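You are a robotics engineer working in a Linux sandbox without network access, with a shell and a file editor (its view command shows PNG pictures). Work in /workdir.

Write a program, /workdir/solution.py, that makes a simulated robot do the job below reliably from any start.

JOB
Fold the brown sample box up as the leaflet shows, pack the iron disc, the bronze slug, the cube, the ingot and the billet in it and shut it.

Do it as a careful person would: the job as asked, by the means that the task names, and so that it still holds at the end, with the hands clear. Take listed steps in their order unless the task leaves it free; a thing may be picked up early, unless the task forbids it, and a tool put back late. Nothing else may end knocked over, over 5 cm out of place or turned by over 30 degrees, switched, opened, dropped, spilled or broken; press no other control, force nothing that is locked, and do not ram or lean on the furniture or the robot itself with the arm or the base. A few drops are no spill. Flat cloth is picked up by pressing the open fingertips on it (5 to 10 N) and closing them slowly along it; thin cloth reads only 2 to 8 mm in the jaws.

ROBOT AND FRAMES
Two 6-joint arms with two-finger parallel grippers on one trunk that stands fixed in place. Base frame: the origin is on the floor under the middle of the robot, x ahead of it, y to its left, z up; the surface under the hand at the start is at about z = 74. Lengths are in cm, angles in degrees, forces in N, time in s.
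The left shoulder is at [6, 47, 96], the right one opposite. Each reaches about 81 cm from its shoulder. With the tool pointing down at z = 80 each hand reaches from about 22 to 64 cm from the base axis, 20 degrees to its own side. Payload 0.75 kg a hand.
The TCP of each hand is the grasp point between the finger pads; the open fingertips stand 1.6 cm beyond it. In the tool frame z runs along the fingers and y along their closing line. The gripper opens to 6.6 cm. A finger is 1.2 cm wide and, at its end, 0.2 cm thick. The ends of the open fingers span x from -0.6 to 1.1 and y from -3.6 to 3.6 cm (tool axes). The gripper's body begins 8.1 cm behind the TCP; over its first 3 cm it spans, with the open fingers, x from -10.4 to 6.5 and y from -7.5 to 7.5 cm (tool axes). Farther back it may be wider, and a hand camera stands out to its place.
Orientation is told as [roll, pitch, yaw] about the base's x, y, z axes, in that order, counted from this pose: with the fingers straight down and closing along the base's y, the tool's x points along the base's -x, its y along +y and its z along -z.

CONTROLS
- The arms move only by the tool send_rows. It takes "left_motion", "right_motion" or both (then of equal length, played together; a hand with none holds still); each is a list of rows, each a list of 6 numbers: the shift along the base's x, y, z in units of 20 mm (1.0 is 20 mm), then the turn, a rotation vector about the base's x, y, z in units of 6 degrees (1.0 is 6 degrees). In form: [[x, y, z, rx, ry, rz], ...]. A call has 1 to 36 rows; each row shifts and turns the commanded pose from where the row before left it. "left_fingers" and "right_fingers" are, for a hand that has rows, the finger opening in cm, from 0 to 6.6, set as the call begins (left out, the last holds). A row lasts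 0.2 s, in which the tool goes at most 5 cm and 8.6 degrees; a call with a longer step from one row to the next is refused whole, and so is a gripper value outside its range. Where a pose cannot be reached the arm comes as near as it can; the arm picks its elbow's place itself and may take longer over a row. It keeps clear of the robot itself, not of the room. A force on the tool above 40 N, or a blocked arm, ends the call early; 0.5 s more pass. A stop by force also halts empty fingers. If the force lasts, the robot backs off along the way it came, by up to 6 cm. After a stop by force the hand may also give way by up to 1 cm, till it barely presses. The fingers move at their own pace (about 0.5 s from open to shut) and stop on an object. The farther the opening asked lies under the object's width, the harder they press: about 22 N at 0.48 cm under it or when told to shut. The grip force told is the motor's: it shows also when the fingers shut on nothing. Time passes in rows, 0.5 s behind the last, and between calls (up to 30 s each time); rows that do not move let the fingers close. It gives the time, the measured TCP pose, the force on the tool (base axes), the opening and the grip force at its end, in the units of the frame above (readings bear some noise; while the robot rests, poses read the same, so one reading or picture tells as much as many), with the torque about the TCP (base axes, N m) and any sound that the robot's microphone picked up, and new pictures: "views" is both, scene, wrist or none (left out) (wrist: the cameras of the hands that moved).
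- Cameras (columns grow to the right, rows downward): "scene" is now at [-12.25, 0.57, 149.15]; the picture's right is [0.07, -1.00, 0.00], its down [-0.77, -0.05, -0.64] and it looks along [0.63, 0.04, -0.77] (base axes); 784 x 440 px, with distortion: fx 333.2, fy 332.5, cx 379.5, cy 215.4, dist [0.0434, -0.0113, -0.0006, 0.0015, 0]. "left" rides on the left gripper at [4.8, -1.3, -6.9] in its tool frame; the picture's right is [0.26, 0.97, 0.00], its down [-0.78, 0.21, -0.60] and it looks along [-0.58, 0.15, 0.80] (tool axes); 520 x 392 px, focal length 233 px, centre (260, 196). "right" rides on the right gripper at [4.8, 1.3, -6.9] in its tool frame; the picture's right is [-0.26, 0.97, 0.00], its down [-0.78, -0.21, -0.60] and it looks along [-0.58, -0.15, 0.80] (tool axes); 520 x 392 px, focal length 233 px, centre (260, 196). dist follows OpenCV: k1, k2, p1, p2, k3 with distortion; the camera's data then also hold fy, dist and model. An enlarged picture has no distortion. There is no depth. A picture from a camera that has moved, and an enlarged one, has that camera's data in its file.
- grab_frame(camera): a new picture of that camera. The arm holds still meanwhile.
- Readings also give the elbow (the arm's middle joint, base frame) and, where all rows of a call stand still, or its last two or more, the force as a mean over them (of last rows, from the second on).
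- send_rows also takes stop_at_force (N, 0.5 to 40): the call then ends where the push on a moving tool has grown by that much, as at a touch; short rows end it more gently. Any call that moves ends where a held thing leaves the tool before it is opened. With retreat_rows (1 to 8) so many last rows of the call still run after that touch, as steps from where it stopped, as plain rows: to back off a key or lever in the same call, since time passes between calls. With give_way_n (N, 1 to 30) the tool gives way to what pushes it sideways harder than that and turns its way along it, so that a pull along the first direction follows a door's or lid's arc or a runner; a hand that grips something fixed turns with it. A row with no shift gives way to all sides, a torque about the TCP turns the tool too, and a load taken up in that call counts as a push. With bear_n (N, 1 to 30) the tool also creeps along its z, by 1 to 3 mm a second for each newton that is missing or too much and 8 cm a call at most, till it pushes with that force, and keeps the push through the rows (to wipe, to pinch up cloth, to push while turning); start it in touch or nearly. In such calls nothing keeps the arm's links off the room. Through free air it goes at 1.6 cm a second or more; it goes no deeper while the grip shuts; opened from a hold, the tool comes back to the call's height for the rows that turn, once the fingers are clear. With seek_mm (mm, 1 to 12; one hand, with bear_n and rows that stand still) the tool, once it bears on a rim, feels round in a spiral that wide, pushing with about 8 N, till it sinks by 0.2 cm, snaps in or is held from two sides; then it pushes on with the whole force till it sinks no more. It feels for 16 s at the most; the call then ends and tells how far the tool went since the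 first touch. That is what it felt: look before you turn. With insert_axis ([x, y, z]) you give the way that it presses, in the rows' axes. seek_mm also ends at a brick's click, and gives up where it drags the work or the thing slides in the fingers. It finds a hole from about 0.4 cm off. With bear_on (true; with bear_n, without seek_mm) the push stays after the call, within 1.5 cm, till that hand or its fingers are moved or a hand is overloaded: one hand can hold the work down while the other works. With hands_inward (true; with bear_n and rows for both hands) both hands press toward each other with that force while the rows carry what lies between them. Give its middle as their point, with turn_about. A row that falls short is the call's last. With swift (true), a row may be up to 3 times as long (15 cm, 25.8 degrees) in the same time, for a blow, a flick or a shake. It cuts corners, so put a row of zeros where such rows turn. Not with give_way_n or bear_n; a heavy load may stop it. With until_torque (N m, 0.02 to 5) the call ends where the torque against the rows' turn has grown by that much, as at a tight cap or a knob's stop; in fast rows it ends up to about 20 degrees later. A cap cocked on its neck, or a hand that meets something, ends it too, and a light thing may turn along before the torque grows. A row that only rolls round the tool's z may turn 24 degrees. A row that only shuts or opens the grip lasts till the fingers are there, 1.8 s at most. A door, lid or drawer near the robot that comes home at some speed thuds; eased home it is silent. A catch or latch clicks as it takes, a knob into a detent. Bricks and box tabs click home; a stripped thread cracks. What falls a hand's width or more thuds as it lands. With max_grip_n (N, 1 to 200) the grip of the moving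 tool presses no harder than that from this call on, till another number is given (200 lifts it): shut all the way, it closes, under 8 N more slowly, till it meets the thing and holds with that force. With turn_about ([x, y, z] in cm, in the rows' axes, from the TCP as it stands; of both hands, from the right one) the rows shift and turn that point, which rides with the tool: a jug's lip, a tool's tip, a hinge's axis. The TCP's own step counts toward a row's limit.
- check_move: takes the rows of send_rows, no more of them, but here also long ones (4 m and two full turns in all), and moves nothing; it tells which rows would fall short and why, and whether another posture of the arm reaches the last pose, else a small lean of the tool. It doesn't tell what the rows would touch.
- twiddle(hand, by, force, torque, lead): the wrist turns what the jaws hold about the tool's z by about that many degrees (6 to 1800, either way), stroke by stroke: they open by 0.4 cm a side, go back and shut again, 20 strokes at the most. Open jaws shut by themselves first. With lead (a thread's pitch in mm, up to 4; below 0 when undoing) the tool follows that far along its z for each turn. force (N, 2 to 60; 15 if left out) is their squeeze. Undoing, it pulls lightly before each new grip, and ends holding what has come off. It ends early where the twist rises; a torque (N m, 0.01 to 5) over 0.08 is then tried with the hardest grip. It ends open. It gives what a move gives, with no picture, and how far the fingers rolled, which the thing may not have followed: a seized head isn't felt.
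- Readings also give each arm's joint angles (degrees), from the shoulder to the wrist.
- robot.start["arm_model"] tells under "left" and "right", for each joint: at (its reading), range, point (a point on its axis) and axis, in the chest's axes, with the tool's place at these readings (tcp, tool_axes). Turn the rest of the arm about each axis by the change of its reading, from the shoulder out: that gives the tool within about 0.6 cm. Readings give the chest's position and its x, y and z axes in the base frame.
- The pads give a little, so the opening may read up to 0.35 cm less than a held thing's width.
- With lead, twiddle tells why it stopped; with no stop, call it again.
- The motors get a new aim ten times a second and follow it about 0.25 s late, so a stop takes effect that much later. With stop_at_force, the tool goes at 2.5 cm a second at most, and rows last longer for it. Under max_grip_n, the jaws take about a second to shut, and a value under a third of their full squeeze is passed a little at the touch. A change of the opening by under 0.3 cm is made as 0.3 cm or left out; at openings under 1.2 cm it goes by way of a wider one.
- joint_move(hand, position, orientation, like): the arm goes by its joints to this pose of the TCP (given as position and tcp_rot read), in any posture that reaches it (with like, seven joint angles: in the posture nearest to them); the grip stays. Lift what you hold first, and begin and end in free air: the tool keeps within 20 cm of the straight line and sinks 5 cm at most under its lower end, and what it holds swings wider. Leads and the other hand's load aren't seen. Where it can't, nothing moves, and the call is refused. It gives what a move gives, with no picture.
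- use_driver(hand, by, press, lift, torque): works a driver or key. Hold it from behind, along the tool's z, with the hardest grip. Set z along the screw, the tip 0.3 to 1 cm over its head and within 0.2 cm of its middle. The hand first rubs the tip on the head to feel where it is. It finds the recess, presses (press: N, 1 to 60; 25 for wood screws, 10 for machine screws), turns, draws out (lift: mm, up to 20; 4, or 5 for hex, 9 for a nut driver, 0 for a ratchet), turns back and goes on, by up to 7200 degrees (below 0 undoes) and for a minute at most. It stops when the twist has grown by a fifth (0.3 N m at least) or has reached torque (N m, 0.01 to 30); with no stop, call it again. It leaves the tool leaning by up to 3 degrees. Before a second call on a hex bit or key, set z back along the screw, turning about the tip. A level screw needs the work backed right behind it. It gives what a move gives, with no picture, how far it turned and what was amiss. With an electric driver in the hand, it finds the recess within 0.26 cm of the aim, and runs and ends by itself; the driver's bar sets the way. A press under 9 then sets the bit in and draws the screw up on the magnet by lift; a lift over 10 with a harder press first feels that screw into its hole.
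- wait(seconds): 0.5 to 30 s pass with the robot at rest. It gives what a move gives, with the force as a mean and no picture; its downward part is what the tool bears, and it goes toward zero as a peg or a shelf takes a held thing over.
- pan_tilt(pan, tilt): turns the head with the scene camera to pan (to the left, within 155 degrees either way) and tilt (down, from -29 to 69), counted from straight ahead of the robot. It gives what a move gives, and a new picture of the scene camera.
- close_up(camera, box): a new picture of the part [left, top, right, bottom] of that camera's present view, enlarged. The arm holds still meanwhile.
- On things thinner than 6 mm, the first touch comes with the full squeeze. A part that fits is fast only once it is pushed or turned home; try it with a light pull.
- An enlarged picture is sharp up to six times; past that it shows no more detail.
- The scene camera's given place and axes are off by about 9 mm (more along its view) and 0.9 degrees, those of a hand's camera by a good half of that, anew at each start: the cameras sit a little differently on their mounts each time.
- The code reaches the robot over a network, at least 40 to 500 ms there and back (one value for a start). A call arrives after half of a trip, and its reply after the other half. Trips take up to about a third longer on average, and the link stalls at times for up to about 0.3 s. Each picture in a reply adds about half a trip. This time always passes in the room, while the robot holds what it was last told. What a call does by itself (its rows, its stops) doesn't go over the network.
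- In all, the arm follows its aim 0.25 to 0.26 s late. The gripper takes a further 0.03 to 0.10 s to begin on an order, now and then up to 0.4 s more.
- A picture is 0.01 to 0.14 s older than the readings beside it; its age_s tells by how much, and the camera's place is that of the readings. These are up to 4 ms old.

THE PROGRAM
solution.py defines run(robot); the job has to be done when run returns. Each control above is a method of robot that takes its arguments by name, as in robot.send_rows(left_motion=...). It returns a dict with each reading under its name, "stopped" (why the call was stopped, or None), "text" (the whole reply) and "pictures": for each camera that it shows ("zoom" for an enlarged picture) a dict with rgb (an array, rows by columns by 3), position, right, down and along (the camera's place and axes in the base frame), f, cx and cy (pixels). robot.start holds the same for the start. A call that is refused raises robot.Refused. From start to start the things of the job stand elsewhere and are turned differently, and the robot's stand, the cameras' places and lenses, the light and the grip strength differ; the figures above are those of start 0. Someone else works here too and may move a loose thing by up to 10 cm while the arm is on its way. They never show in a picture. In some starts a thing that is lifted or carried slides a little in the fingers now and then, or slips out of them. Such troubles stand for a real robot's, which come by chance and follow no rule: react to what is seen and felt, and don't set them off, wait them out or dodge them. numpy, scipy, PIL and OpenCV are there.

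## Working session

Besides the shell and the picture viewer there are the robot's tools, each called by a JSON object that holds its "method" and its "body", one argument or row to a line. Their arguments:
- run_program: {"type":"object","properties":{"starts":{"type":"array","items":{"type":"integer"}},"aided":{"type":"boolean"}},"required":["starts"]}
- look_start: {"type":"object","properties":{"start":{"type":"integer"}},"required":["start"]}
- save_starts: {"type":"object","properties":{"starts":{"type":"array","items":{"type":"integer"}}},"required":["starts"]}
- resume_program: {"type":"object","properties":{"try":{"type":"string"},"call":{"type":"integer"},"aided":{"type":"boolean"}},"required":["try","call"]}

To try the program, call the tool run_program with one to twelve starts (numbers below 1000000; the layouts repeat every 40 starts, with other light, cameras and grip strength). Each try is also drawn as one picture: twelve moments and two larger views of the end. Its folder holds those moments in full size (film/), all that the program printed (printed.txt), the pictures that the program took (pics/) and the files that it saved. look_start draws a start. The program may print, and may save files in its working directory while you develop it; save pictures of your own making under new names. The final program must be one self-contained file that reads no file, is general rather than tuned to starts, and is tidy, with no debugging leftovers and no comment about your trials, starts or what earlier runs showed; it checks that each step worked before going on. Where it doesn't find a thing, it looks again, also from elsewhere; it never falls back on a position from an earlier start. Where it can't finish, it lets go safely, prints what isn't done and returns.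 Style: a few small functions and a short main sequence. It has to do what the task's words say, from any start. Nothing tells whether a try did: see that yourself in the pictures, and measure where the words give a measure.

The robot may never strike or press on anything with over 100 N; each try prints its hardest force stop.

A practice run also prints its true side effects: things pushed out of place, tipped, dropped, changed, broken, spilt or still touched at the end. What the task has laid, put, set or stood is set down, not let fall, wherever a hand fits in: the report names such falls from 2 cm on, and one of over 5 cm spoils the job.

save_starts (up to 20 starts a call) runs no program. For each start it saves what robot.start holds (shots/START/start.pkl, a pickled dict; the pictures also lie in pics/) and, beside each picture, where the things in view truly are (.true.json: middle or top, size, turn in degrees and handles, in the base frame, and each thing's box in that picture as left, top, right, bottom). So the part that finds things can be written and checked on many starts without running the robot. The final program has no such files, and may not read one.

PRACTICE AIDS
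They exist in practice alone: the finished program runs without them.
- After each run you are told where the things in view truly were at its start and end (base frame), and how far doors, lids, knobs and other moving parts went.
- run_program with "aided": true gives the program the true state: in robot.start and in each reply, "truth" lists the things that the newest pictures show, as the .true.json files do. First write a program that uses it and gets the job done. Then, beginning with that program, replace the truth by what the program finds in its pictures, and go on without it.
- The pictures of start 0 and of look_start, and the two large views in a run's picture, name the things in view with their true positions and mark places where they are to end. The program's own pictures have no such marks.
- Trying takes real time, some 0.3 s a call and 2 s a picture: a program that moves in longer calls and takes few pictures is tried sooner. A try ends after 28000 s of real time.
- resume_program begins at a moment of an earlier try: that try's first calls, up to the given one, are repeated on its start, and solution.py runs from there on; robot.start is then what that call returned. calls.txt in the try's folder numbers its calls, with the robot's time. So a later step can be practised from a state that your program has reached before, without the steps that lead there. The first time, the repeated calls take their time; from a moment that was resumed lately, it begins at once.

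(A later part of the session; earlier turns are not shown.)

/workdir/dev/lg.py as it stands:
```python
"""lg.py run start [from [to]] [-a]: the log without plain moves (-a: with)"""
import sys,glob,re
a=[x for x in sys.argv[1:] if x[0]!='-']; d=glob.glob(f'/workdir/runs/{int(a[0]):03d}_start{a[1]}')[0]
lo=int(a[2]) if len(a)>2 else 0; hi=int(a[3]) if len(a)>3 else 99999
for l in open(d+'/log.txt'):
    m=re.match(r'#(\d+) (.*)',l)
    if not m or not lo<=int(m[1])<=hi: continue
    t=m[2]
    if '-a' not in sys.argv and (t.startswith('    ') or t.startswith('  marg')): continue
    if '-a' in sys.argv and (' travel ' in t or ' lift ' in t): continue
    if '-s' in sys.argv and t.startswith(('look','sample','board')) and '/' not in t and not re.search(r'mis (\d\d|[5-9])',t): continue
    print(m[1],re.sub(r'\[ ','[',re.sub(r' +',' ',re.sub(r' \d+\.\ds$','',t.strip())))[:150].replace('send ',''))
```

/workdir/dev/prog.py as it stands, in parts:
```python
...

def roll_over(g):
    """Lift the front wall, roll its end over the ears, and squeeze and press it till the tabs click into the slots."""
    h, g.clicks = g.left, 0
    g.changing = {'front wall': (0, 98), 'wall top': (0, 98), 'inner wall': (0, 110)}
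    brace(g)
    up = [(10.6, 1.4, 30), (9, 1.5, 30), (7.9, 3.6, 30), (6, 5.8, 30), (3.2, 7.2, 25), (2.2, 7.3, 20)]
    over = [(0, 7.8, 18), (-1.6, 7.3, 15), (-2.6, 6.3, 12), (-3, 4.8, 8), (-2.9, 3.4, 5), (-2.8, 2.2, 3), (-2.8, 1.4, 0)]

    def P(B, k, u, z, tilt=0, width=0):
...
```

{"method": "run_program", "body": {
  "starts": [0,3,6,8,1,5,13,15],
  "aided": true
}}

```text
start 0: the program ran to its end; ended at 559 s after 355 calls; force stops 1, the hardest at 40 N; side effects: samples tray was pushed out of place; picture: runs/096_start0/film.png
truly, at the start (base frame, cm): brown sample box middle [40.3, -19.9, 74.1], turned -179.0 degrees; iron disc middle [47.8, 10.4, 75.9], turned -101.0 degrees; brown sample box inside top [40.3, -20.1, 74.3], turned -179.0 degrees; bronze slug middle [43.4, 18.3, 75.9], turned -94.0 degrees; cube middle [39.4, 10.2, 76.0], turned -87.0 degrees; ingot middle [35.0, 18.1, 75.9], turned -80.0 degrees; billet middle [31.0, 10.0, 75.9], turned -73.0 degrees; round robin board middle [39.2, 14.2, 74.5], turned -89.0 degrees; brown sample box inner wall middle [40.1, -4.4, 74.1], turned to 0.0 degrees (shut 90.0, open 0.0); brown sample box right side middle [28.9, -20.1, 74.1], turned to 0.0 degrees (shut 90.0, open 0.0); brown sample box right front ear middle [28.7, -9.4, 74.1], turned to -0.0 degrees (shut 90.0, open 0.0); brown sample box wall top middle [40.1, -6.9, 74.1], turned to -0.0 degrees (shut 90.0, open 0.0); brown sample box front wall middle [40.1, -9.5, 74.1], turned to -0.0 degrees (shut 90.0, open 0.0); brown sample box right back ear middle [29.0, -30.5, 74.1], turned to 0.0 degrees (shut 90.0, open 0.0); brown sample box back wall middle [40.4, -30.4, 74.1], turned to -0.0 degrees (shut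 90.0, open 0.0); brown sample box left side middle [51.7, -19.8, 74.1], turned to 0.0 degrees (shut 90.0, open 0.0)
truly, at the end (base frame, cm): brown sample box middle [45.3, -7.1, 74.1], turned 179.0 degrees; iron disc middle [50.0, 22.6, 75.9], turned -100.0 degrees; brown sample box inside top [45.3, -7.3, 74.3], turned 179.0 degrees; bronze slug middle [45.6, 30.5, 75.9], turned -93.0 degrees; cube middle [41.6, 22.4, 76.0], turned -86.0 degrees; ingot middle [37.2, 30.2, 75.9], turned -79.0 degrees; billet middle [33.2, 22.1, 75.9], turned -72.0 degrees; brown sample box right lid wing middle [34.5, -27.5, 74.2], turned to 0.0 degrees (shut 90.0, open 0.0); brown sample box lid flap middle [44.7, -36.9, 74.2], turned to 0.0 degrees (shut 90.0, open 0.0); round robin board middle [41.4, 26.4, 74.5], turned -88.0 degrees; brown sample box lid middle [44.9, -27.4, 74.1], turned to -0.0 degrees (shut 90.0, open 0.0); brown sample box right back ear middle [35.4, -17.2, 76.4], turned to -13.6 degrees (shut 90.0, open 0.0)
truly, parts that move: brown sample box inner wall turns from 90 (shut) to 0 (open) degrees: 0 at the start, 0 to 108.7 on the way, 94.1 at the end; brown sample box right side turns from 90 (shut) to 0 (open) degrees: 0 at the start, 0 to 149.7 on the way, 90.7 at the end; brown sample box right front ear turns from 90 (shut) to 0 (open) degrees: -0 at the start, -40.7 to 128 on the way, 89.6 at the end; brown sample box wall top turns from 90 (shut) to 0 (open) degrees: -0 at the start, -0 to 97.8 on the way, 85 at the end; brown sample box front wall turns from 90 (shut) to 0 (open) degrees: -0 at the start, -0 to 90.3 on the way, 89.4 at the end; brown sample box right back ear turns from 90 (shut) to 0 (open) degrees: 0 at the start, -40.7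 to 0.3 on the way, -13.6 at the end; brown sample box back wall turns from 90 (shut) to 0 (open) degrees: -0 at the start, -1.5 to 2 on the way, 0 at the end; brown sample box left side turns from 90 (shut) to 0 (open) degrees: 0 at the start, -0.1 to 140.1 on the way, 89 at the end
#91 retry lay the blank out; #184 retry raise the right side; #301 retry roll the front wall over; #324 roll the front wall over: stopped in row 2 (left hand): the force on the tool passed its limit at 40 N (the re; #339 retry roll the front wall over; #347 roll the front wall over: out of the left arm's reach; #355 retry roll the front wall over; #355 stopped | real 1085s

start 3: the program ran to its end; ended at 1065 s after 652 calls; force stops 0; side effects: none; picture: runs/096_start3/film.png
truly, at the start (base frame, cm): brown sample box middle [32.6, -16.5, 74.1], turned -147.0 degrees; iron disc middle [35.2, 9.7, 75.9], turned -151.0 degrees; brown sample box inside top [32.7, -16.6, 74.3], turned -147.0 degrees; bronze slug middle [38.4, 18.1, 75.9], turned -144.0 degrees; cube middle [29.7, 16.0, 76.0], turned -137.0 degrees; ingot middle [32.9, 24.4, 75.9], turned -130.0 degrees; billet middle [24.1, 22.3, 75.9], turned -123.0 degrees; brown sample box front wall middle [26.9, -7.7, 74.1], turned to -0.0 degrees (shut 90.0, open 0.0); brown sample box wall top middle [25.5, -5.5, 74.1], turned to -0.0 degrees (shut 90.0, open 0.0); brown sample box inner wall middle [24.2, -3.4, 74.1], turned to 0.0 degrees (shut 90.0, open 0.0); brown sample box left front ear middle [36.4, -1.3, 74.1], turned to -0.0 degrees (shut 90.0, open 0.0); round robin board middle [32.6, 18.7, 74.5], turned -139.0 degrees; brown sample box left side middle [42.2, -10.3, 74.1], turned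 to 0.0 degrees (shut 90.0, open 0.0); brown sample box right front ear middle [17.2, -13.6, 74.1], turned to -0.0 degrees (shut 90.0, open 0.0); brown sample box right side middle [23.0, -22.6, 74.1], turned to 0.0 degrees (shut 90.0, open 0.0); brown sample box back wall middle [38.2, -25.2, 74.1], turned to -0.0 degrees (shut 90.0, open 0.0)
truly, at the end (base frame, cm): brown sample box middle [38.0, -17.8, 74.1], turned -180.0 degrees; iron disc middle [41.1, -20.5, 75.2], turned -145.0 degrees; brown sample box inside top [38.0, -18.0, 74.3], turned -180.0 degrees; bronze slug middle [34.1, -20.4, 75.2], turned -138.0 degrees; cube middle [37.9, -15.2, 75.3], turned 90.0 degrees; billet middle [33.4, -15.2, 75.2], turned 92.0 degrees; brown sample box right back ear middle [31.4, -25.7, 76.4], turned to 89.4 degrees (shut 90.0, open 0.0); brown sample box back wall middle [38.0, -26.1, 76.4], turned to 87.4 degrees (shut 90.0, open 0.0); brown sample box right lid wing middle [29.6, -18.4, 76.6], turned to 101.3 degrees (shut 90.0, open 0.0); brown sample box left back ear middle [44.6, -25.6, 76.4], turned to 89.4 degrees (shut 90.0, open 0.0); brown sample box lid middle [38.0, -18.5, 78.3], turned to 94.9 degrees (shut 90.0, open 0.0); brown sample box right side middle [28.8, -17.9, 76.4], turned to 89.8 degrees (shut 90.0, open 0.0); round robin board middle [31.8, 18.2, 74.5], turned -137.0 degrees; brown sample box left lid wing middle [46.3, -18.3, 76.6], turned to 101.0 degrees (shut 90.0, open 0.0); brown sample box left side middle [47.1, -17.8, 76.4], turned to 89.6 degrees (shut 90.0, open 0.0)
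truly, parts that move: brown sample box front wall turns from 90 (shut) to 0 (open) degrees: -0 at the start, -0 to 90 on the way, 89.4 at the end; brown sample box wall top turns from 90 (shut) to 0 (open) degrees: -0 at the start, -0 to 97.5 on the way, 92.8 at the end; brown sample box inner wall turns from 90 (shut) to 0 (open) degrees: 0 at the start, 0 to 109.1 on the way, 86.3 at the end; brown sample box left front ear turns from 90 (shut) to 0 (open) degrees: -0 at the start, -10.4 to 127.5 on the way, 89.6 at the end; brown sample box left side turns from 90 (shut) to 0 (open) degrees: 0 at the start, -0.9 to 139.4 on the way, 89.6 at the end; brown sample box right front ear turns from 90 (shut) to 0 (open) degrees: -0 at the start, -27.7 to 127.4 on the way, 89.6 at the end; brown sample box right side turns from 90 (shut) to 0 (open) degrees: 0 at the start, 0 to 146.1 on the way, 89.8 at the end; brown sample box back wall turns from 90 (shut) to 0 (open) degrees: -0 at the start, -1.5 to 87.4 on the way, 87.4 at the end
#70 slide the board aside: something is under the fingers; #78 retry slide the board aside; #202 retry raise the right side; #470 retry fold the left wing | real 2287s

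start 6: the program ran to its end; ended at 1004 s after 663 calls; force stops 1, the hardest at 40 N; side effects: none; picture: runs/096_start6/film.png
truly, at the start (base frame, cm): brown sample box middle [45.3, -25.9, 74.1], turned 130.0 degrees; iron disc middle [56.1, 12.7, 75.9], turned -25.0 degrees; brown sample box inside top [45.1, -26.0, 74.3], turned 130.0 degrees; bronze slug middle [47.3, 10.4, 75.9], turned -18.0 degrees; cube middle [54.1, 4.5, 76.0], turned -11.0 degrees; ingot middle [45.4, 2.2, 75.9], turned -4.0 degrees; billet middle [52.2, -3.7, 75.9], turned 3.0 degrees; brown sample box right back ear middle [30.0, -23.7, 74.1], turned to 0.0 degrees (shut 90.0, open 0.0); brown sample box right side middle [38.0, -17.1, 74.1], turned to 0.0 degrees (shut 90.0, open 0.0); brown sample box back wall middle [37.2, -32.5, 74.1], turned to -0.0 degrees (shut 90.0, open 0.0); brown sample box right lid wing middle [22.7, -31.0, 74.1], turned to 0.0 degrees (shut 90.0, open 0.0); round robin board middle [50.2, 5.3, 74.5], turned -13.0 degrees; brown sample box lid middle [29.6, -38.8, 74.1], turned to 0.0 degrees (shut 90.0, open 0.0); brown sample box right front ear middle [46.2, -10.3, 74.1], turned to -0.0 degrees (shut 90.0, open 0.0); brown sample box front wall middle [53.3, -19.2, 74.1], turned to -0.0 degrees (shut 90.0, open 0.0); brown sample box left back ear middle [44.5, -41.3, 74.1], turned to 0.0 degrees (shut 90.0, open 0.0)
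truly, at the end (base frame, cm): brown sample box middle [36.6, -18.4, 74.1], turned 180.0 degrees; brown sample box inside top [36.6, -18.6, 74.3], turned 180.0 degrees; ingot middle [41.0, -15.7, 75.2], turned -89.0 degrees; billet middle [31.8, -16.0, 75.2], turned -119.0 degrees; brown sample box right back ear middle [30.0, -26.2, 76.4], turned to 89.4 degrees (shut 90.0, open 0.0); brown sample box back wall middle [36.6, -26.6, 76.4], turned to 87.3 degrees (shut 90.0, open 0.0); brown sample box right lid wing middle [28.2, -18.8, 76.6], turned to 98.8 degrees (shut 90.0, open 0.0); brown sample box left back ear middle [43.2, -26.2, 76.4], turned to 89.4 degrees (shut 90.0, open 0.0); brown sample box lid middle [36.6, -19.1, 78.4], turned to 94.8 degrees (shut 90.0, open 0.0); brown sample box right side middle [27.5, -18.4, 76.4], turned to 90.3 degrees (shut 90.0, open 0.0); brown sample box left lid wing middle [45.3, -18.9, 76.6], turned to 91.2 degrees (shut 90.0, open 0.0); brown sample box left side middle [45.8, -18.4, 76.4], turned to 89.5 degrees (shut 90.0, open 0.0)
truly, parts that move: brown sample box right back ear turns from 90 (shut) to 0 (open) degrees: 0 at the start, -36.7 to 156.6 on the way, 89.4 at the end; brown sample box right side turns from 90 (shut) to 0 (open) degrees: 0 at the start, 0 to 148.8 on the way, 90.3 at the end; brown sample box back wall turns from 90 (shut) to 0 (open) degrees: -0 at the start, -1.4 to 90.5 on the way, 87.3 at the end; brown sample box right lid wing turns from 90 (shut) to 0 (open) degrees: 0 at the start, -0.1 to 172 on the way, 98.8 at the end; brown sample box lid turns from 90 (shut) to 0 (open) degrees: 0 at the start, -3.6 to 94.8 on the way, 94.8 at the end; brown sample box right front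 ear turns from 90 (shut) to 0 (open) degrees: -0 at the start, -36.8 to 129.3 on the way, 89.6 at the end; brown sample box front wall turns from 90 (shut) to 0 (open) degrees: -0 at the start, -0 to 90.1 on the way, 89.3 at the end; brown sample box left back ear turns from 90 (shut) to 0 (open) degrees: 0 at the start, -14.4 to 152.9 on the way, 89.4 at the end
#91 retry lay the blank out; #149 crease the right side: out of the right arm's reach; #150 retry crease the right side; #197 retry raise the right side; #299 roll the front wall over: stopped in row 2 (left hand): the force on the tool passed its limit at 40 N (the re; #314 retry roll the front wall over | real 2189s

start 8: the program ran to its end; ended at 1005 s after 653 calls; force stops 0; side effects: none; picture: runs/096_start8/film.png
truly, at the start (base frame, cm): brown sample box middle [37.6, -32.4, 74.1], turned 17.0 degrees; iron disc middle [51.7, 9.2, 75.9], turned -113.0 degrees; brown sample box inside top [37.6, -32.2, 74.3], turned 17.0 degrees; bronze slug middle [49.1, 17.8, 75.9], turned -106.0 degrees; cube middle [43.5, 10.7, 76.0], turned -99.0 degrees; ingot middle [40.8, 19.4, 75.9], turned -92.0 degrees; billet middle [35.2, 12.3, 75.9], turned -85.0 degrees; brown sample box right side middle [48.5, -28.9, 74.1], turned to 0.0 degrees (shut 90.0, open 0.0); round robin board middle [44.1, 14.7, 74.5], turned -101.0 degrees; brown sample box right back ear middle [45.4, -19.1, 74.1], turned to 0.0 degrees (shut 90.0, open 0.0); brown sample box back wall middle [34.5, -22.4, 74.1], turned to -0.0 degrees (shut 90.0, open 0.0); brown sample box right front ear middle [51.7, -39.1, 74.1], turned to -0.0 degrees (shut 90.0, open 0.0); brown sample box front wall middle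 [40.8, -42.3, 74.1], turned to -0.0 degrees (shut 90.0, open 0.0); brown sample box lid flap middle [28.7, -3.9, 74.1], turned to 0.0 degrees (shut 90.0, open 0.0); brown sample box wall top middle [41.5, -44.8, 74.1], turned to -0.0 degrees (shut 90.0, open 0.0); brown sample box right lid wing middle [41.4, -9.6, 74.1], turned to 0.0 degrees (shut 90.0, open 0.0)
truly, at the end (base frame, cm): brown sample box middle [37.4, -17.7, 74.1], turned -179.0 degrees; brown sample box inside top [37.4, -17.8, 74.3], turned -179.0 degrees; brown sample box right back ear middle [30.9, -25.6, 76.4], turned to 89.4 degrees (shut 90.0, open 0.0); brown sample box back wall middle [37.5, -25.9, 76.4], turned to 87.4 degrees (shut 90.0, open 0.0); brown sample box right lid wing middle [29.0, -18.2, 76.6], turned to 99.1 degrees (shut 90.0, open 0.0); brown sample box left back ear middle [44.1, -25.4, 76.4], turned to 89.4 degrees (shut 90.0, open 0.0); brown sample box lid middle [37.4, -18.4, 78.3], turned to 95.0 degrees (shut 90.0, open 0.0); brown sample box right side middle [28.3, -17.8, 76.4], turned to 90.6 degrees (shut 90.0, open 0.0); brown sample box left lid wing middle [45.8, -18.1, 76.6], turned to 99.2 degrees (shut 90.0, open 0.0); brown sample box left side middle [46.5, -17.6, 76.4], turned to 89.6 degrees (shut 90.0, open 0.0)
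truly, parts that move: brown sample box right side turns from 90 (shut) to 0 (open) degrees: 0 at the start, 0 to 141.2 on the way, 90.6 at the end; brown sample box right back ear turns from 90 (shut) to 0 (open) degrees: 0 at the start, -14.2 to 155.5 on the way, 89.4 at the end; brown sample box back wall turns from 90 (shut) to 0 (open) degrees: -0 at the start, -1.4 to 87.4 on the way, 87.4 at the end; brown sample box right front ear turns from 90 (shut) to 0 (open) degrees: -0 at the start, -14.2 to 127.5 on the way, 89.6 at the end; brown sample box front wall turns from 90 (shut) to 0 (open) degrees: -0 at the start, -0 to 90.2 on the way, 89.4 at the end; brown sample box lid flap turns from 90 (shut) to 0 (open) degrees: 0 at the start, -1.6 to 104.6 on the way, 84.5 at the end; brown sample box wall top turns from 90 (shut) to 0 (open) degrees: -0 at the start, -0.1 to 97.8 on the way, 93 at the end; brown sample box right lid wing turns from 90 (shut) to 0 (open) degrees: 0 at the start, -0.1 to 172 on the way, 99.1 at the end
#93 retry lay the blank out; #105 retry lay the blank out; #117 retry lay the blank out; #129 retry lay the blank out; #468 retry fold the left wing | real 2200s

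start 1: the program ran to its end; ended at 995 s after 670 calls; force stops 0; side effects: none; picture: runs/096_start1/film.png
truly, at the start (base frame, cm): brown sample box middle [33.0, -28.0, 74.1], turned 172.0 degrees; iron disc middle [38.7, -0.1, 75.9], turned -162.0 degrees; brown sample box inside top [33.0, -28.1, 74.3], turned 172.0 degrees; bronze slug middle [43.5, 7.5, 75.9], turned -155.0 degrees; cube middle [34.5, 7.1, 76.0], turned -148.0 degrees; ingot middle [39.3, 14.8, 75.9], turned -141.0 degrees; billet middle [30.3, 14.4, 75.9], turned -134.0 degrees; round robin board middle [37.9, 9.2, 74.5], turned -150.0 degrees; brown sample box front wall middle [34.5, -17.6, 74.1], turned to -0.0 degrees (shut 90.0, open 0.0); brown sample box wall top middle [34.8, -15.1, 74.1], turned to -0.0 degrees (shut 90.0, open 0.0); brown sample box inner wall middle [35.2, -12.5, 74.1], turned to 0.0 degrees (shut 90.0, open 0.0); brown sample box left front ear middle [45.8, -19.0, 74.1], turned to -0.0 degrees (shut 90.0, open 0.0); brown sample box left side middle [44.3, -29.6, 74.1], turned to 0.0 degrees (shut 90.0, open 0.0); brown sample box right front ear middle [23.2, -15.8, 74.1], turned to -0.0 degrees (shut 90.0, open 0.0); brown sample box right side middle [21.7, -26.3, 74.1], turned to 0.0 degrees (shut 90.0, open 0.0); brown sample box back wall middle [31.5, -38.3, 74.1], turned to -0.0 degrees (shut 90.0, open 0.0)
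truly, at the end (base frame, cm): brown sample box middle [37.0, -17.9, 74.1], turned 180.0 degrees; iron disc middle [40.2, -20.4, 75.2], turned -160.0 degrees; brown sample box inside top [37.0, -18.1, 74.3], turned 180.0 degrees; bronze slug middle [33.1, -20.2, 75.2], turned -153.0 degrees; billet middle [32.6, -15.3, 75.2], turned 89.0 degrees; brown sample box right back ear middle [30.4, -25.7, 76.4], turned to 89.4 degrees (shut 90.0, open 0.0); brown sample box back wall middle [37.0, -26.1, 76.4], turned to 87.3 degrees (shut 90.0, open 0.0); brown sample box left back ear middle [43.6, -25.7, 76.4], turned to 89.4 degrees (shut 90.0, open 0.0); brown sample box right lid wing middle [28.5, -18.3, 76.7], turned to 96.5 degrees (shut 90.0, open 0.0); brown sample box lid middle [37.0, -18.6, 78.4], turned to 94.6 degrees (shut 90.0, open 0.0); brown sample box right side middle [27.8, -17.9, 76.4], turned to 90.4 degrees (shut 90.0, open 0.0); brown sample box left lid wing middle [45.5, -18.4, 76.7], turned to 96.8 degrees (shut 90.0, open 0.0); brown sample box left side middle [46.1, -17.9, 76.4], turned to 89.5 degrees (shut 90.0, open 0.0)
truly, parts that move: brown sample box front wall turns from 90 (shut) to 0 (open) degrees: -0 at the start, -0 to 90 on the way, 89.4 at the end; brown sample box wall top turns from 90 (shut) to 0 (open) degrees: -0 at the start, -0 to 97.7 on the way, 91.6 at the end; brown sample box inner wall turns from 90 (shut) to 0 (open) degrees: 0 at the start, 0 to 108.9 on the way, 87.5 at the end; brown sample box left front ear turns from 90 (shut) to 0 (open) degrees: -0 at the start, -10.1 to 129.5 on the way, 89.6 at the end; brown sample box left side turns from 90 (shut) to 0 (open) degrees: 0 at the start, -0.6 to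 139.3 on the way, 89.5 at the end; brown sample box right front ear turns from 90 (shut) to 0 (open) degrees: -0 at the start, -39.3 to 130.2 on the way, 89.6 at the end; brown sample box right side turns from 90 (shut) to 0 (open) degrees: 0 at the start, 0 to 149.4 on the way, 90.4 at the end; brown sample box back wall turns from 90 (shut) to 0 (open) degrees: -0 at the start, -1.4 to 90.5 on the way, 87.3 at the end
#91 retry lay the blank out; #195 retry raise the right side; #213 retry raise the right side | real 2200s

start 5: the program ran to its end; ended at 924 s after 521 calls; force stops 0; side effects: samples tray was pushed out of place; picture: runs/096_start5/film.png
truly, at the start (base frame, cm): brown sample box middle [41.2, -35.2, 74.1], turned -153.0 degrees; iron disc middle [36.9, -1.8, 75.9], turned 132.0 degrees; brown sample box inside top [41.3, -35.3, 74.3], turned -153.0 degrees; bronze slug middle [45.8, -3.1, 75.9], turned 139.0 degrees; cube middle [41.8, 5.0, 76.0], turned 146.0 degrees; ingot middle [50.7, 3.7, 75.9], turned 153.0 degrees; billet middle [46.7, 11.8, 75.9], turned 160.0 degrees; brown sample box front wall middle [36.5, -25.9, 74.1], turned to -0.0 degrees (shut 90.0, open 0.0); brown sample box wall top middle [35.3, -23.6, 74.1], turned to -0.0 degrees (shut 90.0, open 0.0); brown sample box inner wall middle [34.2, -21.3, 74.1], turned to 0.0 degrees (shut 90.0, open 0.0); brown sample box left front ear middle [46.6, -20.5, 74.1], turned to -0.0 degrees (shut 90.0, open 0.0); brown sample box left side middle [51.4, -30.0, 74.1], turned to 0.0 degrees (shut 90.0, open 0.0); brown sample box right front ear middle [26.2, -30.8, 74.1], turned to -0.0 degrees (shut 90.0, open 0.0); round robin board middle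 [45.1, 2.7, 74.5], turned 144.0 degrees; brown sample box right side middle [31.0, -40.3, 74.1], turned to 0.0 degrees (shut 90.0, open 0.0); brown sample box back wall middle [45.9, -44.5, 74.1], turned to -0.0 degrees (shut 90.0, open 0.0)
truly, at the end (base frame, cm): brown sample box middle [38.1, 7.5, 74.1], turned 179.0 degrees; iron disc middle [36.1, 28.4, 75.9], turned 131.0 degrees; brown sample box inside top [38.1, 7.3, 74.3], turned 179.0 degrees; bronze slug middle [45.0, 27.0, 75.9], turned 138.0 degrees; cube middle [41.1, 35.2, 76.0], turned 145.0 degrees; ingot middle [50.0, 33.8, 75.9], turned 152.0 degrees; billet middle [46.1, 41.9, 75.9], turned 159.0 degrees; brown sample box lid flap middle [37.7, -18.4, 85.1], turned to 56.7 degrees (shut 90.0, open 0.0); round robin board middle [44.4, 32.9, 74.5], turned 143.0 degrees; brown sample box right lid wing middle [29.3, -10.8, 81.5], turned to 98.5 degrees (shut 90.0, open 0.0); brown sample box wall top middle [38.2, 15.3, 78.6], turned to 93.3 degrees (shut 90.0, open 0.0); brown sample box right front ear middle [31.9, 15.4, 76.4], turned to 89.6 degrees (shut 90.0, open 0.0); brown sample box lid middle [37.8, -11.4, 79.8], turned to -1.3 degrees (shut 90.0, open 0.0); brown sample box front wall middle [38.2, 15.7, 76.4], turned to 89.4 degrees (shut 90.0, open 0.0); brown sample box inner wall middle [38.2, 15.0, 76.4], turned to 85.8 degrees (shut 90.0, open 0.0)
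truly, parts that move: brown sample box front wall turns from 90 (shut) to 0 (open) degrees: -0 at the start, -0 to 90 on the way, 89.4 at the end; brown sample box wall top turns from 90 (shut) to 0 (open) degrees: -0 at the start, -0 to 97.5 on the way, 93.3 at the end; brown sample box inner wall turns from 90 (shut) to 0 (open) degrees: 0 at the start, 0 to 109.5 on the way, 85.8 at the end; brown sample box left front ear turns from 90 (shut) to 0 (open) degrees: -0 at the start, -12.4 to 133.2 on the way, 89.6 at the end; brown sample box left side turns from 90 (shut) to 0 (open) degrees: 0 at the start, -0.6 to 140.4 on the way, 89.6 at the end; brown sample box right front ear turns from 90 (shut) to 0 (open) degrees: -0 at the start, -12.8 to 124.7 on the way, 89.6 at the end; brown sample box right side turns from 90 (shut) to 0 (open) degrees: 0 at the start, 0 to 140.6 on the way, 89.7 at the end; brown sample box back wall turns from 90 (shut) to 0 (open) degrees: -0 at the start, -1.4 to 82.3 on the way, 33.2 at the end
#91 retry lay the blank out; #103 retry lay the blank out; #257 retry crease the front wall; #521 Not done: the billet is not to be seen, and the steps after it. | real 1919s

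start 13: the program ran to its end; ended at 589 s after 347 calls; force stops 1, the hardest at 40 N; side effects: samples tray was pushed out of place; picture: runs/096_start13/film.png
truly, at the start (base frame, cm): brown sample box middle [35.9, -29.3, 74.1], turned 154.0 degrees; iron disc middle [46.8, -6.4, 75.9], turned -160.0 degrees; brown sample box inside top [35.8, -29.5, 74.3], turned 154.0 degrees; bronze slug middle [51.4, 1.4, 75.9], turned -153.0 degrees; cube middle [42.4, 0.7, 76.0], turned -146.0 degrees; ingot middle [46.9, 8.5, 75.9], turned -139.0 degrees; billet middle [37.9, 7.8, 75.9], turned -132.0 degrees; round robin board middle [45.7, 2.9, 74.5], turned -148.0 degrees; brown sample box left side middle [46.2, -34.3, 74.1], turned to 0.0 degrees (shut 90.0, open 0.0); brown sample box front wall middle [40.4, -19.9, 74.1], turned to -0.0 degrees (shut 90.0, open 0.0); brown sample box left front ear middle [50.8, -24.6, 74.1], turned to -0.0 degrees (shut 90.0, open 0.0); brown sample box wall top middle [41.5, -17.6, 74.1], turned to -0.0 degrees (shut 90.0, open 0.0); brown sample box inner wall middle [42.6, -15.3, 74.1], turned to 0.0 degrees (shut 90.0, open 0.0); brown sample box right front ear middle [30.2, -14.8, 74.1], turned to -0.0 degrees (shut 90.0, open 0.0); brown sample box back wall middle [31.4, -38.7, 74.1], turned to -0.0 degrees (shut 90.0, open 0.0); brown sample box left back ear middle [41.7, -43.6, 74.1], turned to 0.0 degrees (shut 90.0, open 0.0)
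truly, at the end (base frame, cm): brown sample box middle [44.7, -7.0, 74.1], turned 179.0 degrees; iron disc middle [45.6, 23.0, 75.9], turned -158.0 degrees; brown sample box inside top [44.7, -7.2, 74.3], turned 179.0 degrees; bronze slug middle [49.8, 30.9, 75.9], turned -151.0 degrees; cube middle [40.8, 29.9, 76.0], turned -144.0 degrees; ingot middle [45.1, 37.9, 75.9], turned -137.0 degrees; billet middle [36.1, 36.9, 75.9], turned -130.0 degrees; brown sample box right lid wing middle [33.7, -27.4, 74.2], turned to 0.0 degrees (shut 90.0, open 0.0); brown sample box lid flap middle [43.9, -36.8, 74.2], turned to 0.0 degrees (shut 90.0, open 0.0); round robin board middle [44.1, 32.3, 74.5], turned -146.0 degrees; brown sample box lid middle [44.1, -27.4, 74.1], turned to -0.0 degrees (shut 90.0, open 0.0); brown sample box right back ear middle [34.9, -17.1, 76.4], turned to -7.6 degrees (shut 90.0, open 0.0)
truly, parts that move: brown sample box left side turns from 90 (shut) to 0 (open) degrees: 0 at the start, -0.5 to 139.5 on the way, 88.5 at the end; brown sample box front wall turns from 90 (shut) to 0 (open) degrees: -0 at the start, -0 to 90 on the way, 89.5 at the end; brown sample box left front ear turns from 90 (shut) to 0 (open) degrees: -0 at the start, -10.5 to 128.2 on the way, 89.6 at the end; brown sample box wall top turns from 90 (shut) to 0 (open) degrees: -0 at the start, -0 to 97.6 on the way, 77.4 at the end; brown sample box inner wall turns from 90 (shut) to 0 (open) degrees: 0 at the start, 0 to 109.3 on the way, 101.5 at the end; brown sample box right front ear turns from 90 (shut) to 0 (open) degrees: -0 at the start, -20.5 to 128.5 on the way, 89.6 at the end; brown sample box back wall turns from 90 (shut) to 0 (open) degrees: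 -0 at the start, -1.5 to 1.1 on the way, 0 at the end; brown sample box left back ear turns from 90 (shut) to 0 (open) degrees: 0 at the start, -10.5 to 0.8 on the way, -0.7 at the end
#91 retry lay the blank out; #195 retry raise the right side; #296 roll the front wall over: stopped in row 2 (left hand): the force on the tool passed its limit at 40 N (the re; #311 retry roll the front wall over; #321 roll the front wall over: out of the left arm's reach; #329 retry roll the front wall over; #339 roll the front wall over: out of the left arm's reach; #347 retry roll the front wall over; #347 stopped | real 1130s

start 15: the program ran to its end; ended at 924 s after 612 calls; force stops 0; side effects: none; picture: runs/096_start15/film.png
truly, at the start (base frame, cm): brown sample box middle [53.7, -26.9, 74.1], turned 159.0 degrees; iron disc middle [47.1, 12.7, 75.9], turned -5.0 degrees; brown sample box inside top [53.6, -27.1, 74.3], turned 159.0 degrees; bronze slug middle [39.7, 7.5, 75.9], turned 2.0 degrees; cube middle [48.1, 4.3, 76.0], turned 9.0 degrees; ingot middle [40.7, -0.8, 75.9], turned 16.0 degrees; billet middle [49.2, -4.0, 75.9], turned 23.0 degrees; brown sample box right side middle [43.1, -22.8, 74.1], turned to 0.0 degrees (shut 90.0, open 0.0); brown sample box right back ear middle [39.3, -32.4, 74.1], turned to 0.0 degrees (shut 90.0, open 0.0); brown sample box back wall middle [49.9, -36.6, 74.1], turned to -0.0 degrees (shut 90.0, open 0.0); brown sample box right front ear middle [47.0, -12.8, 74.1], turned to -0.0 degrees (shut 90.0, open 0.0); brown sample box front wall middle [57.5, -17.2, 74.1], turned to -0.0 degrees (shut 90.0, open 0.0); brown sample box wall top middle [58.4, -14.8, 74.1], turned to -0.0 degrees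 (shut 90.0, open 0.0); brown sample box right lid wing middle [36.5, -42.4, 74.1], turned to 0.0 degrees (shut 90.0, open 0.0); round robin board middle [44.2, 3.7, 74.5], turned 7.0 degrees; brown sample box lid middle [46.3, -45.9, 74.1], turned to 0.0 degrees (shut 90.0, open 0.0)
truly, at the end (base frame, cm): brown sample box middle [38.0, -17.9, 74.1], turned 180.0 degrees; brown sample box inside top [38.0, -18.1, 74.3], turned 180.0 degrees; ingot middle [42.6, -15.4, 75.2], turned -60.0 degrees; billet middle [33.3, -15.4, 75.2], turned -90.0 degrees; brown sample box right back ear middle [31.3, -25.8, 76.4], turned to 89.4 degrees (shut 90.0, open 0.0); brown sample box back wall middle [37.9, -26.2, 76.4], turned to 87.4 degrees (shut 90.0, open 0.0); brown sample box right lid wing middle [29.5, -18.4, 76.7], turned to 98.0 degrees (shut 90.0, open 0.0); brown sample box lid middle [38.0, -18.6, 78.4], turned to 94.7 degrees (shut 90.0, open 0.0); brown sample box left back ear middle [44.6, -25.8, 76.4], turned to 89.4 degrees (shut 90.0, open 0.0); brown sample box right side middle [28.8, -17.9, 76.4], turned to 89.6 degrees (shut 90.0, open 0.0); brown sample box left lid wing middle [46.5, -18.4, 76.7], turned to 96.2 degrees (shut 90.0, open 0.0)
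truly, parts that move: brown sample box right side turns from 90 (shut) to 0 (open) degrees: 0 at the start, -0.2 to 141.7 on the way, 89.6 at the end; brown sample box right back ear turns from 90 (shut) to 0 (open) degrees: 0 at the start, -15.1 to 159.3 on the way, 89.4 at the end; brown sample box back wall turns from 90 (shut) to 0 (open) degrees: -0 at the start, -1.4 to 90.1 on the way, 87.4 at the end; brown sample box right front ear turns from 90 (shut) to 0 (open) degrees: -0 at the start, -15.2 to 127.4 on the way, 89.6 at the end; brown sample box front wall turns from 90 (shut) to 0 (open) degrees: -0 at the start, -0 to 89.9 on the way, 89.4 at the end; brown sample box wall top turns from 90 (shut) to 0 (open) degrees: -0 at the start, -0 to 97.7 on the way, 92.7 at the end; brown sample box right lid wing turns from 90 (shut) to 0 (open) degrees: 0 at the start, -0.3 to 172 on the way, 98 at the end; brown sample box lid turns from 90 (shut) to 0 (open) degrees: 0 at the start, -3.5 to 94.7 on the way, 94.7 at the end
#147 crease the right side: the ear is not between the fingers; #155 retry crease the right side | real 2013s
```

```bash
cd /workdir; for a in "0 268 302" "6 278 300" "13 275 297"; do set -- $a; echo start $1; python3 dev/lg.py 96 $1 $2 $3 -a | grep -v "look.*mis [0-9]\.\|margins\|land\|brace" | cut -c1-110 | sed 's/roll_over //'; done
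```

```text
start 0
273 l e [-0.2 -0. -0.2] F [1. 0. 2.] w 0.0 at [42. 12.7 78.3]
274 l e [0.3 0.3 0.2] F [-3. 7. 3.] w 0.0 at [42.4 4.3 83.1]
275 l e [-0.5 0. -0.2] F [-4. 4. 4.] w 5.09 at [41.6 1. 76.9]
276 l e [-0.3 -0.3 0.2] F [-6. 7. 3.] w 5.05 at [41.7 0.4 77.3]
277 l grip e [-0.4 -0.5 0.2] F [1. -4. 4.] w 2.81 at [41.7 0.2 77.3]
278 l e [-0.4 -0.1 -0.1] F [3. -6. 13.] w 2.74 at [41.7 0. 75.8]
279 l e [-0.4 -0.1 -0.2] F [5. -8. 5.] w 2.77 at [41.7 0. 75.8]
280 l grip e [-0.3 0.3 -0.2] F [-5. 10. 2.] w 1.6 at [41.8 0.4 75.8]
281 l e [-0.1 0.4 -0.2] F [-3. -0. 2.] w 0.84 at [42. 0.7 75.8]
282 l e [0. 0.2 -0.3] F [3. -3. -3.] w 1.56 at [42.1 0.9 75.8]
283 l e [-0.1 0.3 -0.4] F [0. -2. -4.] w 1.6 at [42. 1. 76.6]
284 l e [-0.2 0.2 -0.4] F [4. -17. 7.] w 0.84 at [41.8 1. 76.6]
285 HEARD : click, click
285 l e [-0.2 0.2 0.2] F [-5. -4. 16.] w 0.84 at [41.8 1. 76.6]
286 l e [-0.2 0.2 0.2] F [-1. -1. 11.] w 0.84 at [41.9 1. 76.6]
287 l grip e [-0.2 0.2 0.2] F [2. -5. -0.] w 4.98 at [41.8 1. 76.6]
290 l e [-0.1 0.1 -0.4] F [5. -5. -3.] w 0.0 at [42. 0.5 82. ]
291 l e [-0. 0. 0.1] F [-1. 1. 4.] w 0.0 at [42. 0.4 79.5]
292 l e [-0. 0. 0.2] F [6. -7. 16.] w 0.0 at [42. 0.4 79.4]
295 r e [0. -0. 0.2] F [-1. -2. 9.] w 3.65 at [34.3 -12.4 76.2]
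296 r grip e [-0.1 0. 0.2] F [-2. 0. 6.] w 6.57 at [34.2 -12.3 76.2]
301 look 42.6 -7.0 179.6 d[-0.42 0.09 0.58] fw 76/? rs 95/? rbe -21/-14! ls 86/? mis 14.6
301 RETRY roll the front wall over
302 look 42.6 -6.9 179.7 d[-0.42 0.19 0.66] mis 10.8
start 6
283 l e [0.1 -0.1 -0.1] F [1. -1. 2.] w 0.0 at [42. 12.7 78.4]
284 l e [0.2 0.2 -0.1] F [-4. 7. 3.] w 0.0 at [42.1 4.4 82.8]
285 l e [-0.5 0.2 -0.3] F [-5. 6. 5.] w 5.02 at [41.4 1.3 76.8]
286 l e [-0.4 -0.2 0. ] F [-6. 7. 3.] w 4.98 at [41.6 0.7 77.1]
287 l grip e [-0.4 -0.4 0.1] F [-6. 5. 2.] w 2.84 at [41.5 0.5 77.2]
288 l e [-0.3 -0.1 -0.1] F [-4. 3. 11.] w 2.77 at [41.6 0.3 75.8]
289 l e [-0.3 -0.1 -0.1] F [-6. 7. 1.] w 2.84 at [41.6 0.2 75.9]
290 l grip e [0.1 0.5 -0.1] F [-8. 13. 1.] w 0.82 at [42.1 0.9 75.9]
291 l e [0.1 0.1 -0.1] F [6. -10. -3.] w 1.55 at [42.1 1. 76. ]
292 l e [-0.2 0.2 -0.3] F [1. -4. -4.] w 1.58 at [41.8 1.1 76.7]
293 l e [-0.3 0.1 -0.3] F [5. -17. 8.] w 0.82 at [41.7 1.1 76.7]
294 l e [-0.3 0.1 0.3] F [-7. -4. 19.] w 0.82 at [41.7 1.1 76.7]
295 l e [-0.2 0.3 -0.3] F [-6. 8. 2.] w 1.52 at [41.8 1.2 75.8]
296 l e [-0. 0.3 -0.2] F [-0. 0. -3.] w 1.52 at [41.9 1.2 76.8]
297 l e [-0.1 0.2 -0.2] F [3. -15. 8.] w 0.82 at [41.9 1.2 76.8]
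298 l e [-0. 0.2 0.4] F [-6. -2. 20.] w 0.82 at [41.9 1.2 76.8]
299 STOP send_rows stopped in row 2 (left hand): the force on the tool passed its limit at 40 N (the readings 
299 PRINT roll the front wall over: stopped in row 2 (left hand): the force on the tool passed its limit at 40
300 l let_go e [0. 0.2 0. ] F [4. -6. 1.] w 1.91 at [41.9 1.8 75.8]
start 13
276 look 42.0 -7.1 179.6 d[0.45 0.15 0.55] mis 14.3
284 l e [-0.1 -0. -0.1] F [1. 0. 2.] w 0.0 at [42.3 12.4 78.3]
285 l e [0.3 0.3 0.1] F [-5. 7. 4.] w 0.0 at [42.7 4. 83. ]
286 l e [-0.4 0.1 -0.3] F [-5. 6. 4.] w 5.03 at [41.9 0.8 76.8]
287 l e [-0.3 -0.3 0. ] F [-6. 7. 4.] w 5.0 at [42. 0.1 77.1]
288 l grip e [-0.3 -0.4 -0.1] F [3. -6. 4.] w 2.86 at [42. 0. 77.]
289 l e [-0.3 -0.1 -0.1] F [-4. 5. 11.] w 2.72 at [42. -0.2 75.8]
290 l e [-0.3 -0.1 -0.2] F [4. -9. 7.] w 2.75 at [42. -0.2 75.8]
291 l grip e [0.1 0.6 -0.1] F [-8. 14. 2.] w 0.82 at [42.4 0.5 75.9]
292 l e [0.1 0.1 -0.1] F [6. -10. -2.] w 1.53 at [42.4 0.6 76. ]
293 l e [-0.2 0.2 -0.4] F [-1. -1. -2.] w 1.56 at [42.1 0.7 76.6]
294 l e [-0.3 0.1 -0.4] F [-6. -2. 2.] w 0.82 at [42. 0.7 76.6]
295 l e [-0.3 0.1 0.2] F [1. -11. 22.] w 0.82 at [42. 0.7 76.6]
296 STOP send_rows stopped in row 2 (left hand): the force on the tool passed its limit at 40 N (the readings 
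296 PRINT roll the front wall over: stopped in row 2 (left hand): the force on the tool passed its limit at 40
297 l let_go e [0.2 0. 0.6] F [-5. 6. 0.] w 1.87 at [42.2 1. 76.5]
```

```bash
cd /workdir && for s in 0 3 6 8 1 5 13 15; do echo -n "$s: "; grep -E "look.* rs [0-9]+/.* rfe .* rbe" runs/096_start$s/log.txt | sed -E 's/.*(rs [^ ]+ rfe [^ ]+).*/\1/' | tr '\n' ';'; grep "raise_side" runs/096_start$s/log.txt | awk 'NR%3==2' | sed -E 's/.*e (\[[^]]*\]) F (\[[^]]*\]).*/\1/' | tr -s ' ' | tr '\n' ' '; echo; done
```

```text
0: rs 72/82! rfe -19/-1!;rs 89/88 rfe -18/-18;[ 0.4 -0.2 0.4] [-0.4 0.2 0.1] [-0.5 0.3 0.4] 
3: rs 44/81! rfe -2/-1;rs 87/86 rfe -12/-12;[ 0.3 -0.2 0.2] [-0.2 0.2 0.1] [-0.5 0.2 0.2] 
6: rs 74/81! rfe -16/-1!;rs 88/88 rfe -16/-16;[ 0.2 -0.2 0.4] [-0.5 0.2 0. ] [-0.7 0.2 0.2] 
8: rs 82/82 rfe -1/-1;[ 0.2 -0.2 0.5] [-0.5 0.1 -0. ] 
1: rs 35/81! rfe -6/-1;rs 56/88! rfe 7/-18!;rs 88/88 rfe -18/-18;[ 0.4 -0.2 0.3] [-0.3 0.2 0.2] [-0.7 0.3 0.3] [-0.2 0.2 -0. ] 
5: rs 78/82 rfe -5/-1;[ 0.3 -0.2 0.2] [-0.4 0.2 0. ] 
13: rs 50/82! rfe -4/-3;rs 86/85 rfe -8/-8;[ 0.2 -0.2 0.3] [-0.6 0.2 -0. ] [-0.3 0. -0. ] 
15: rs 83/82 rfe -1/-2;[ 0.4 -0.1 0.3] [-0.3 0.1 0. ] 
```

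```bash
cd /workdir && for s in 3 8 6 1 5 15; do echo "start $s: $(grep -E "look.* [lr]w [0-9]+/" runs/096_start$s/log.txt | sed -E 's/.*(bw [^ ]+ l [^ ]+) ([lr]w [^ ]+).*/\1 \2/' | head -6| tr '\n' ';')"; grep -A1 "hem_wing.* w 2\.[3-9]" runs/096_start$s/log.txt | grep -v "^--" | sed -E 's/.* e (\[[^]]*\]) F .* w ([^ ]+) at.*/\1 \2/' | tr -s ' ' | tr '\n' ' '; echo; done; python3 dev/lg.py 96 6 136 160 -a | grep -v "mis [0-9]\." | cut -c1-110; echo; python3 dev/lg.py 96 15 132 150 -a | cut -c1-110; grep -h "fw [0-9]*/" runs/096_start5/log.txt | cut -c1-110; python3 dev/lg.py 96 3 66 70 -a | cut -c1-110
```

```text
start 3: bw 26/29 l 4/? rw 60/?;bw 23/29 l 4/? rw 116/?;bw 22/27 l 5/? lw 40/?;bw 23/30! l 5/? lw 81/?;bw 25/29 l 1/? lw 97/?;#540 look 37.2 6.8 179.2 d[-0.85 -0.3   0.24] rw 116/102! mis 13.5 0.3s;
[-0.3 0.1 -0.3] 2.65 [-0.2 0.1 -0.3] 0.44 [ 1.2 -0.6 0.5] 2.62 [ 1.1 -0.6 0.4] 0.0 [ 0.4 -0.2 -0.1] 2.6 [ 0.3 -0.2 -0. ] 0.62 
start 8: bw 26/32! l 4/? rw 61/?;bw 28/31 l 1/? rw 110/?;bw 23/27 l 4/? lw 39/?;bw 26/31 l 2/? lw 88/?;bw 27/31 l 1/? lw 97/?;#541 look 37.3 7.0 180.6 d[ 0.29 -0.13  0.63] rw 110/100! mis 0.8 0.3s;
[-0.3 0.1 -0.3] 2.64 [-0.3 0.1 -0.3] 0.33 [ 1. -0.6 0.4] 2.61 [ 0.9 -0.5 0.3] 0.0 [ 0.4 -0.1 -0. ] 2.6 [ 0.3 -0.2 -0. ] 0.46 
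start 6: bw 35/34 l -4/? rw 59/?;bw 34/33 l -4/? rw 108/?;bw 32/31 l -1/? lw 52/?;bw 35/34 l -2/? lw 92/?;#551 look 37.0 6.9 179.0 d[0.04 0.13 1.04] rw 108/100! mis 11.0 0.3s;
[-0.4 0.2 -0.2] 2.54 [-0.2 0.2 -0.3] 0.46 [ 1. -0.4 0.4] 2.61 [ 0.8 -0.4 0.3] 0.33 
start 1: bw 33/33 l -2/? rw 58/?;bw 33/33 l -2/? rw 58/?;bw 31/32 l -2/? rw 105/?;bw 33/32 l -2/? rw 100/?;bw 31/30 l 1/? lw 57/?;bw 31/30 l 0/? lw 49/?;
[-0.4 0.2 -0.1] 2.62 [-0.3 0.2 -0.1] 0.44 [ 0.5 -0.4 0.1] 2.65 [ 0.5 -0.4 0.1] 0.37 
start 5: bw 32/30 l -3/? rw 59/?;bw 33/31 l -5/? rw 107/?;bw 33/31 l -4/? lw 48/?;bw 34/33 l -3/? lw 96/?;
[-0.3 0.1 -0.4] 2.63 [-0.2 0.1 -0.3] 0.41 [ 0.8 -0.4 0.3] 2.61 [ 0.7 -0.5 0.2] 0.27 
start 15: bw 32/31 l -1/? rw 59/?;bw 31/32 l -0/? rw 103/?;bw 34/32 l -1/? lw 60/?;bw 38/37 l -2/? lw 100/?;#597 look 37.6 -17.8 180.6 d[-0.45  0.05  0.61] bw 90/87 l 91/95 f 86/? rw 92/98 mis 0.0 0.7s;
[-0.5 0.1 -0.3] 2.59 [-0.3 0.1 -0.3] 0.42 [ 0.6 -0.2 0.3] 2.66 [ 0.6 -0.2 0.2] 0.42 
139 STEP crease the right side t=179
140 l drag e [-0.2 0.6 0. ] F [-12. 6. 21.] w 4.98 at [42.4 -1.1 76. ]
141 l drag e [0. 0. 0.] F [7. -11. 17.] w 4.98 at [42.4 -1. 76. ]
143 l drag e [-0.5 0.3 0. ] F [-13. 6. 24.] w 4.95 at [42.8 -1. 76. ]
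144 l drag e [-0. 0.1 0. ] F [4. -7. 18.] w 4.95 at [42.8 -0.9 76. ]
149 margins r [-1. -1.] [8. -30. 118. 0. 92. 8.]
149 PRINT crease the right side: out of the right arm's reach
150 RETRY crease the right side
152 margins l [16. 16. 19. 19. 19. 1.] [-51. 40. 74. -12. 43. -153.]
154 l land e [-0.2 -0. -0.3] F [1. -1. 1.] w 5.02 at [41.3 -0.6 76.4]
155 l land e [-0.2 0.1 0. ] F [-1. -1. 18.] w 4.98 at [41.4 -0.5 75.7]
156 l drag e [-0.5 0.3 0.1] F [-11. 4. 21.] w 4.98 at [41.9 -0.7 75.8]
157 l drag e [-0. -0. 0.1] F [4. -7. 19.] w 4.98 at [41.8 -0.7 75.8]

132 l drag e [0. -0. -0.1] F [2. -7. 20.] w 4.9 at [43.1 -1.1 75.9]
133 look 43.3 -7.0 178.0 d[-0.34 0.1 1.01] mis 0.3
134 l drag e [-0.2 0.3 -0. ] F [-11. 1. 18.] w 4.87 at [43.5 -0.8 75.9]
135 l drag e [0. -0. -0.1] F [4. -8. 20.] w 4.9 at [43.6 -0.8 75.9]
136 look 43.8 -6.7 179.0 d[-0.41 0.12 1.05] mis 0.3
140 look 43.7 -6.6 179.2 d[-0.47 0.08 0.18] mis 1.4
141 margins r [3. 2.] [53. 19. 109. -7. 48. -31.]
142 look 43.7 -6.6 179.1 d[-0.47 0.06 0.15] mis 1.3
143 r crease_side e [0.1 0.2 0.1] F [1. 1. 1.] w 5.0 at [31.4 -15.6 78.6]
144 r crease_side e [-0. 0.1 -0.1] F [0. 1. 2.] w 3.99 at [31.4 -15.7 77.4]
145 r crease_side e [-0.2 0.1 0. ] F [-4. -2. 5.] w 4.03 at [32.5 -15.7 75.8]
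146 r crease_side e [-0.3 -0.2 0.2] F [-6. -4. 18.] w 3.92 at [32.7 -16. 75.8]
147 r crease_side e [0.4 -0.3 0.2] F [3. -4. 21.] w 0.0 at [33.2 -16.2 75.8]
147 PRINT crease the right side: the ear is not between the fingers
148 r let_go e [0.4 -0.3 0.2] F [2. -4. 16.] w 0.0 at [33.2 -16.1 75.8]
149 r grip e [0.4 -0.3 0.2] F [2. 2. 2.] w 1.5 at [33.2 -16.1 75.8]
150 r let_go e [0.1 0.1 -0.2] F [-1. 0. -2.] w 1.5 at [32.9 -15.7 80.4]
#257 look 42.0 -7.2 178.6 d[-0.54 -0.71 -1.43] fw 10/? rs 79/? mis 1.3 0.5s
#260 look 42.0 -7.2 178.5 d[-0.54 -0.71 -1.46] fw 10/17! mis 1.3 0.3s
#271 look 42.1 -6.9 179.6 d[-0.32 -0.5  -0.4 ] TILT 2 fw 10/2! mis 14.6 0.3s
#288 look 42.4 -6.8 178.6 d[-0.44 -0.66 -1.43] fw 10/? rs 79/? mis 1.2 0.5s
#291 look 42.3 -6.8 178.5 d[-0.45 -0.67 -1.46] fw 10/17! mis 11.9 0.2s
#334 look 43.1 -6.6 179.7 d[-1.18 -0.73 -0.31] fw 88/? rs 95/? ls 86/? mis 2.1 0.5s
66 board [31.79 18.45] 41 [-0.81 -0.25]
67 margins l [2. 20. 4. 20. 4. 4. 8. 10. 8. 11. 12. 12.] [-48. 21. 104. 1. 55. -30.]
69 board [31.79 18.5 ] 41 [-0.81 -0.2 ]
70 l land e [0.1 -0.2 0.6] F [-3. 3. 18.] w 5.04 at [33.5 16.7 78.3]
70 PRINT slide the board aside: something is under the fingers
```

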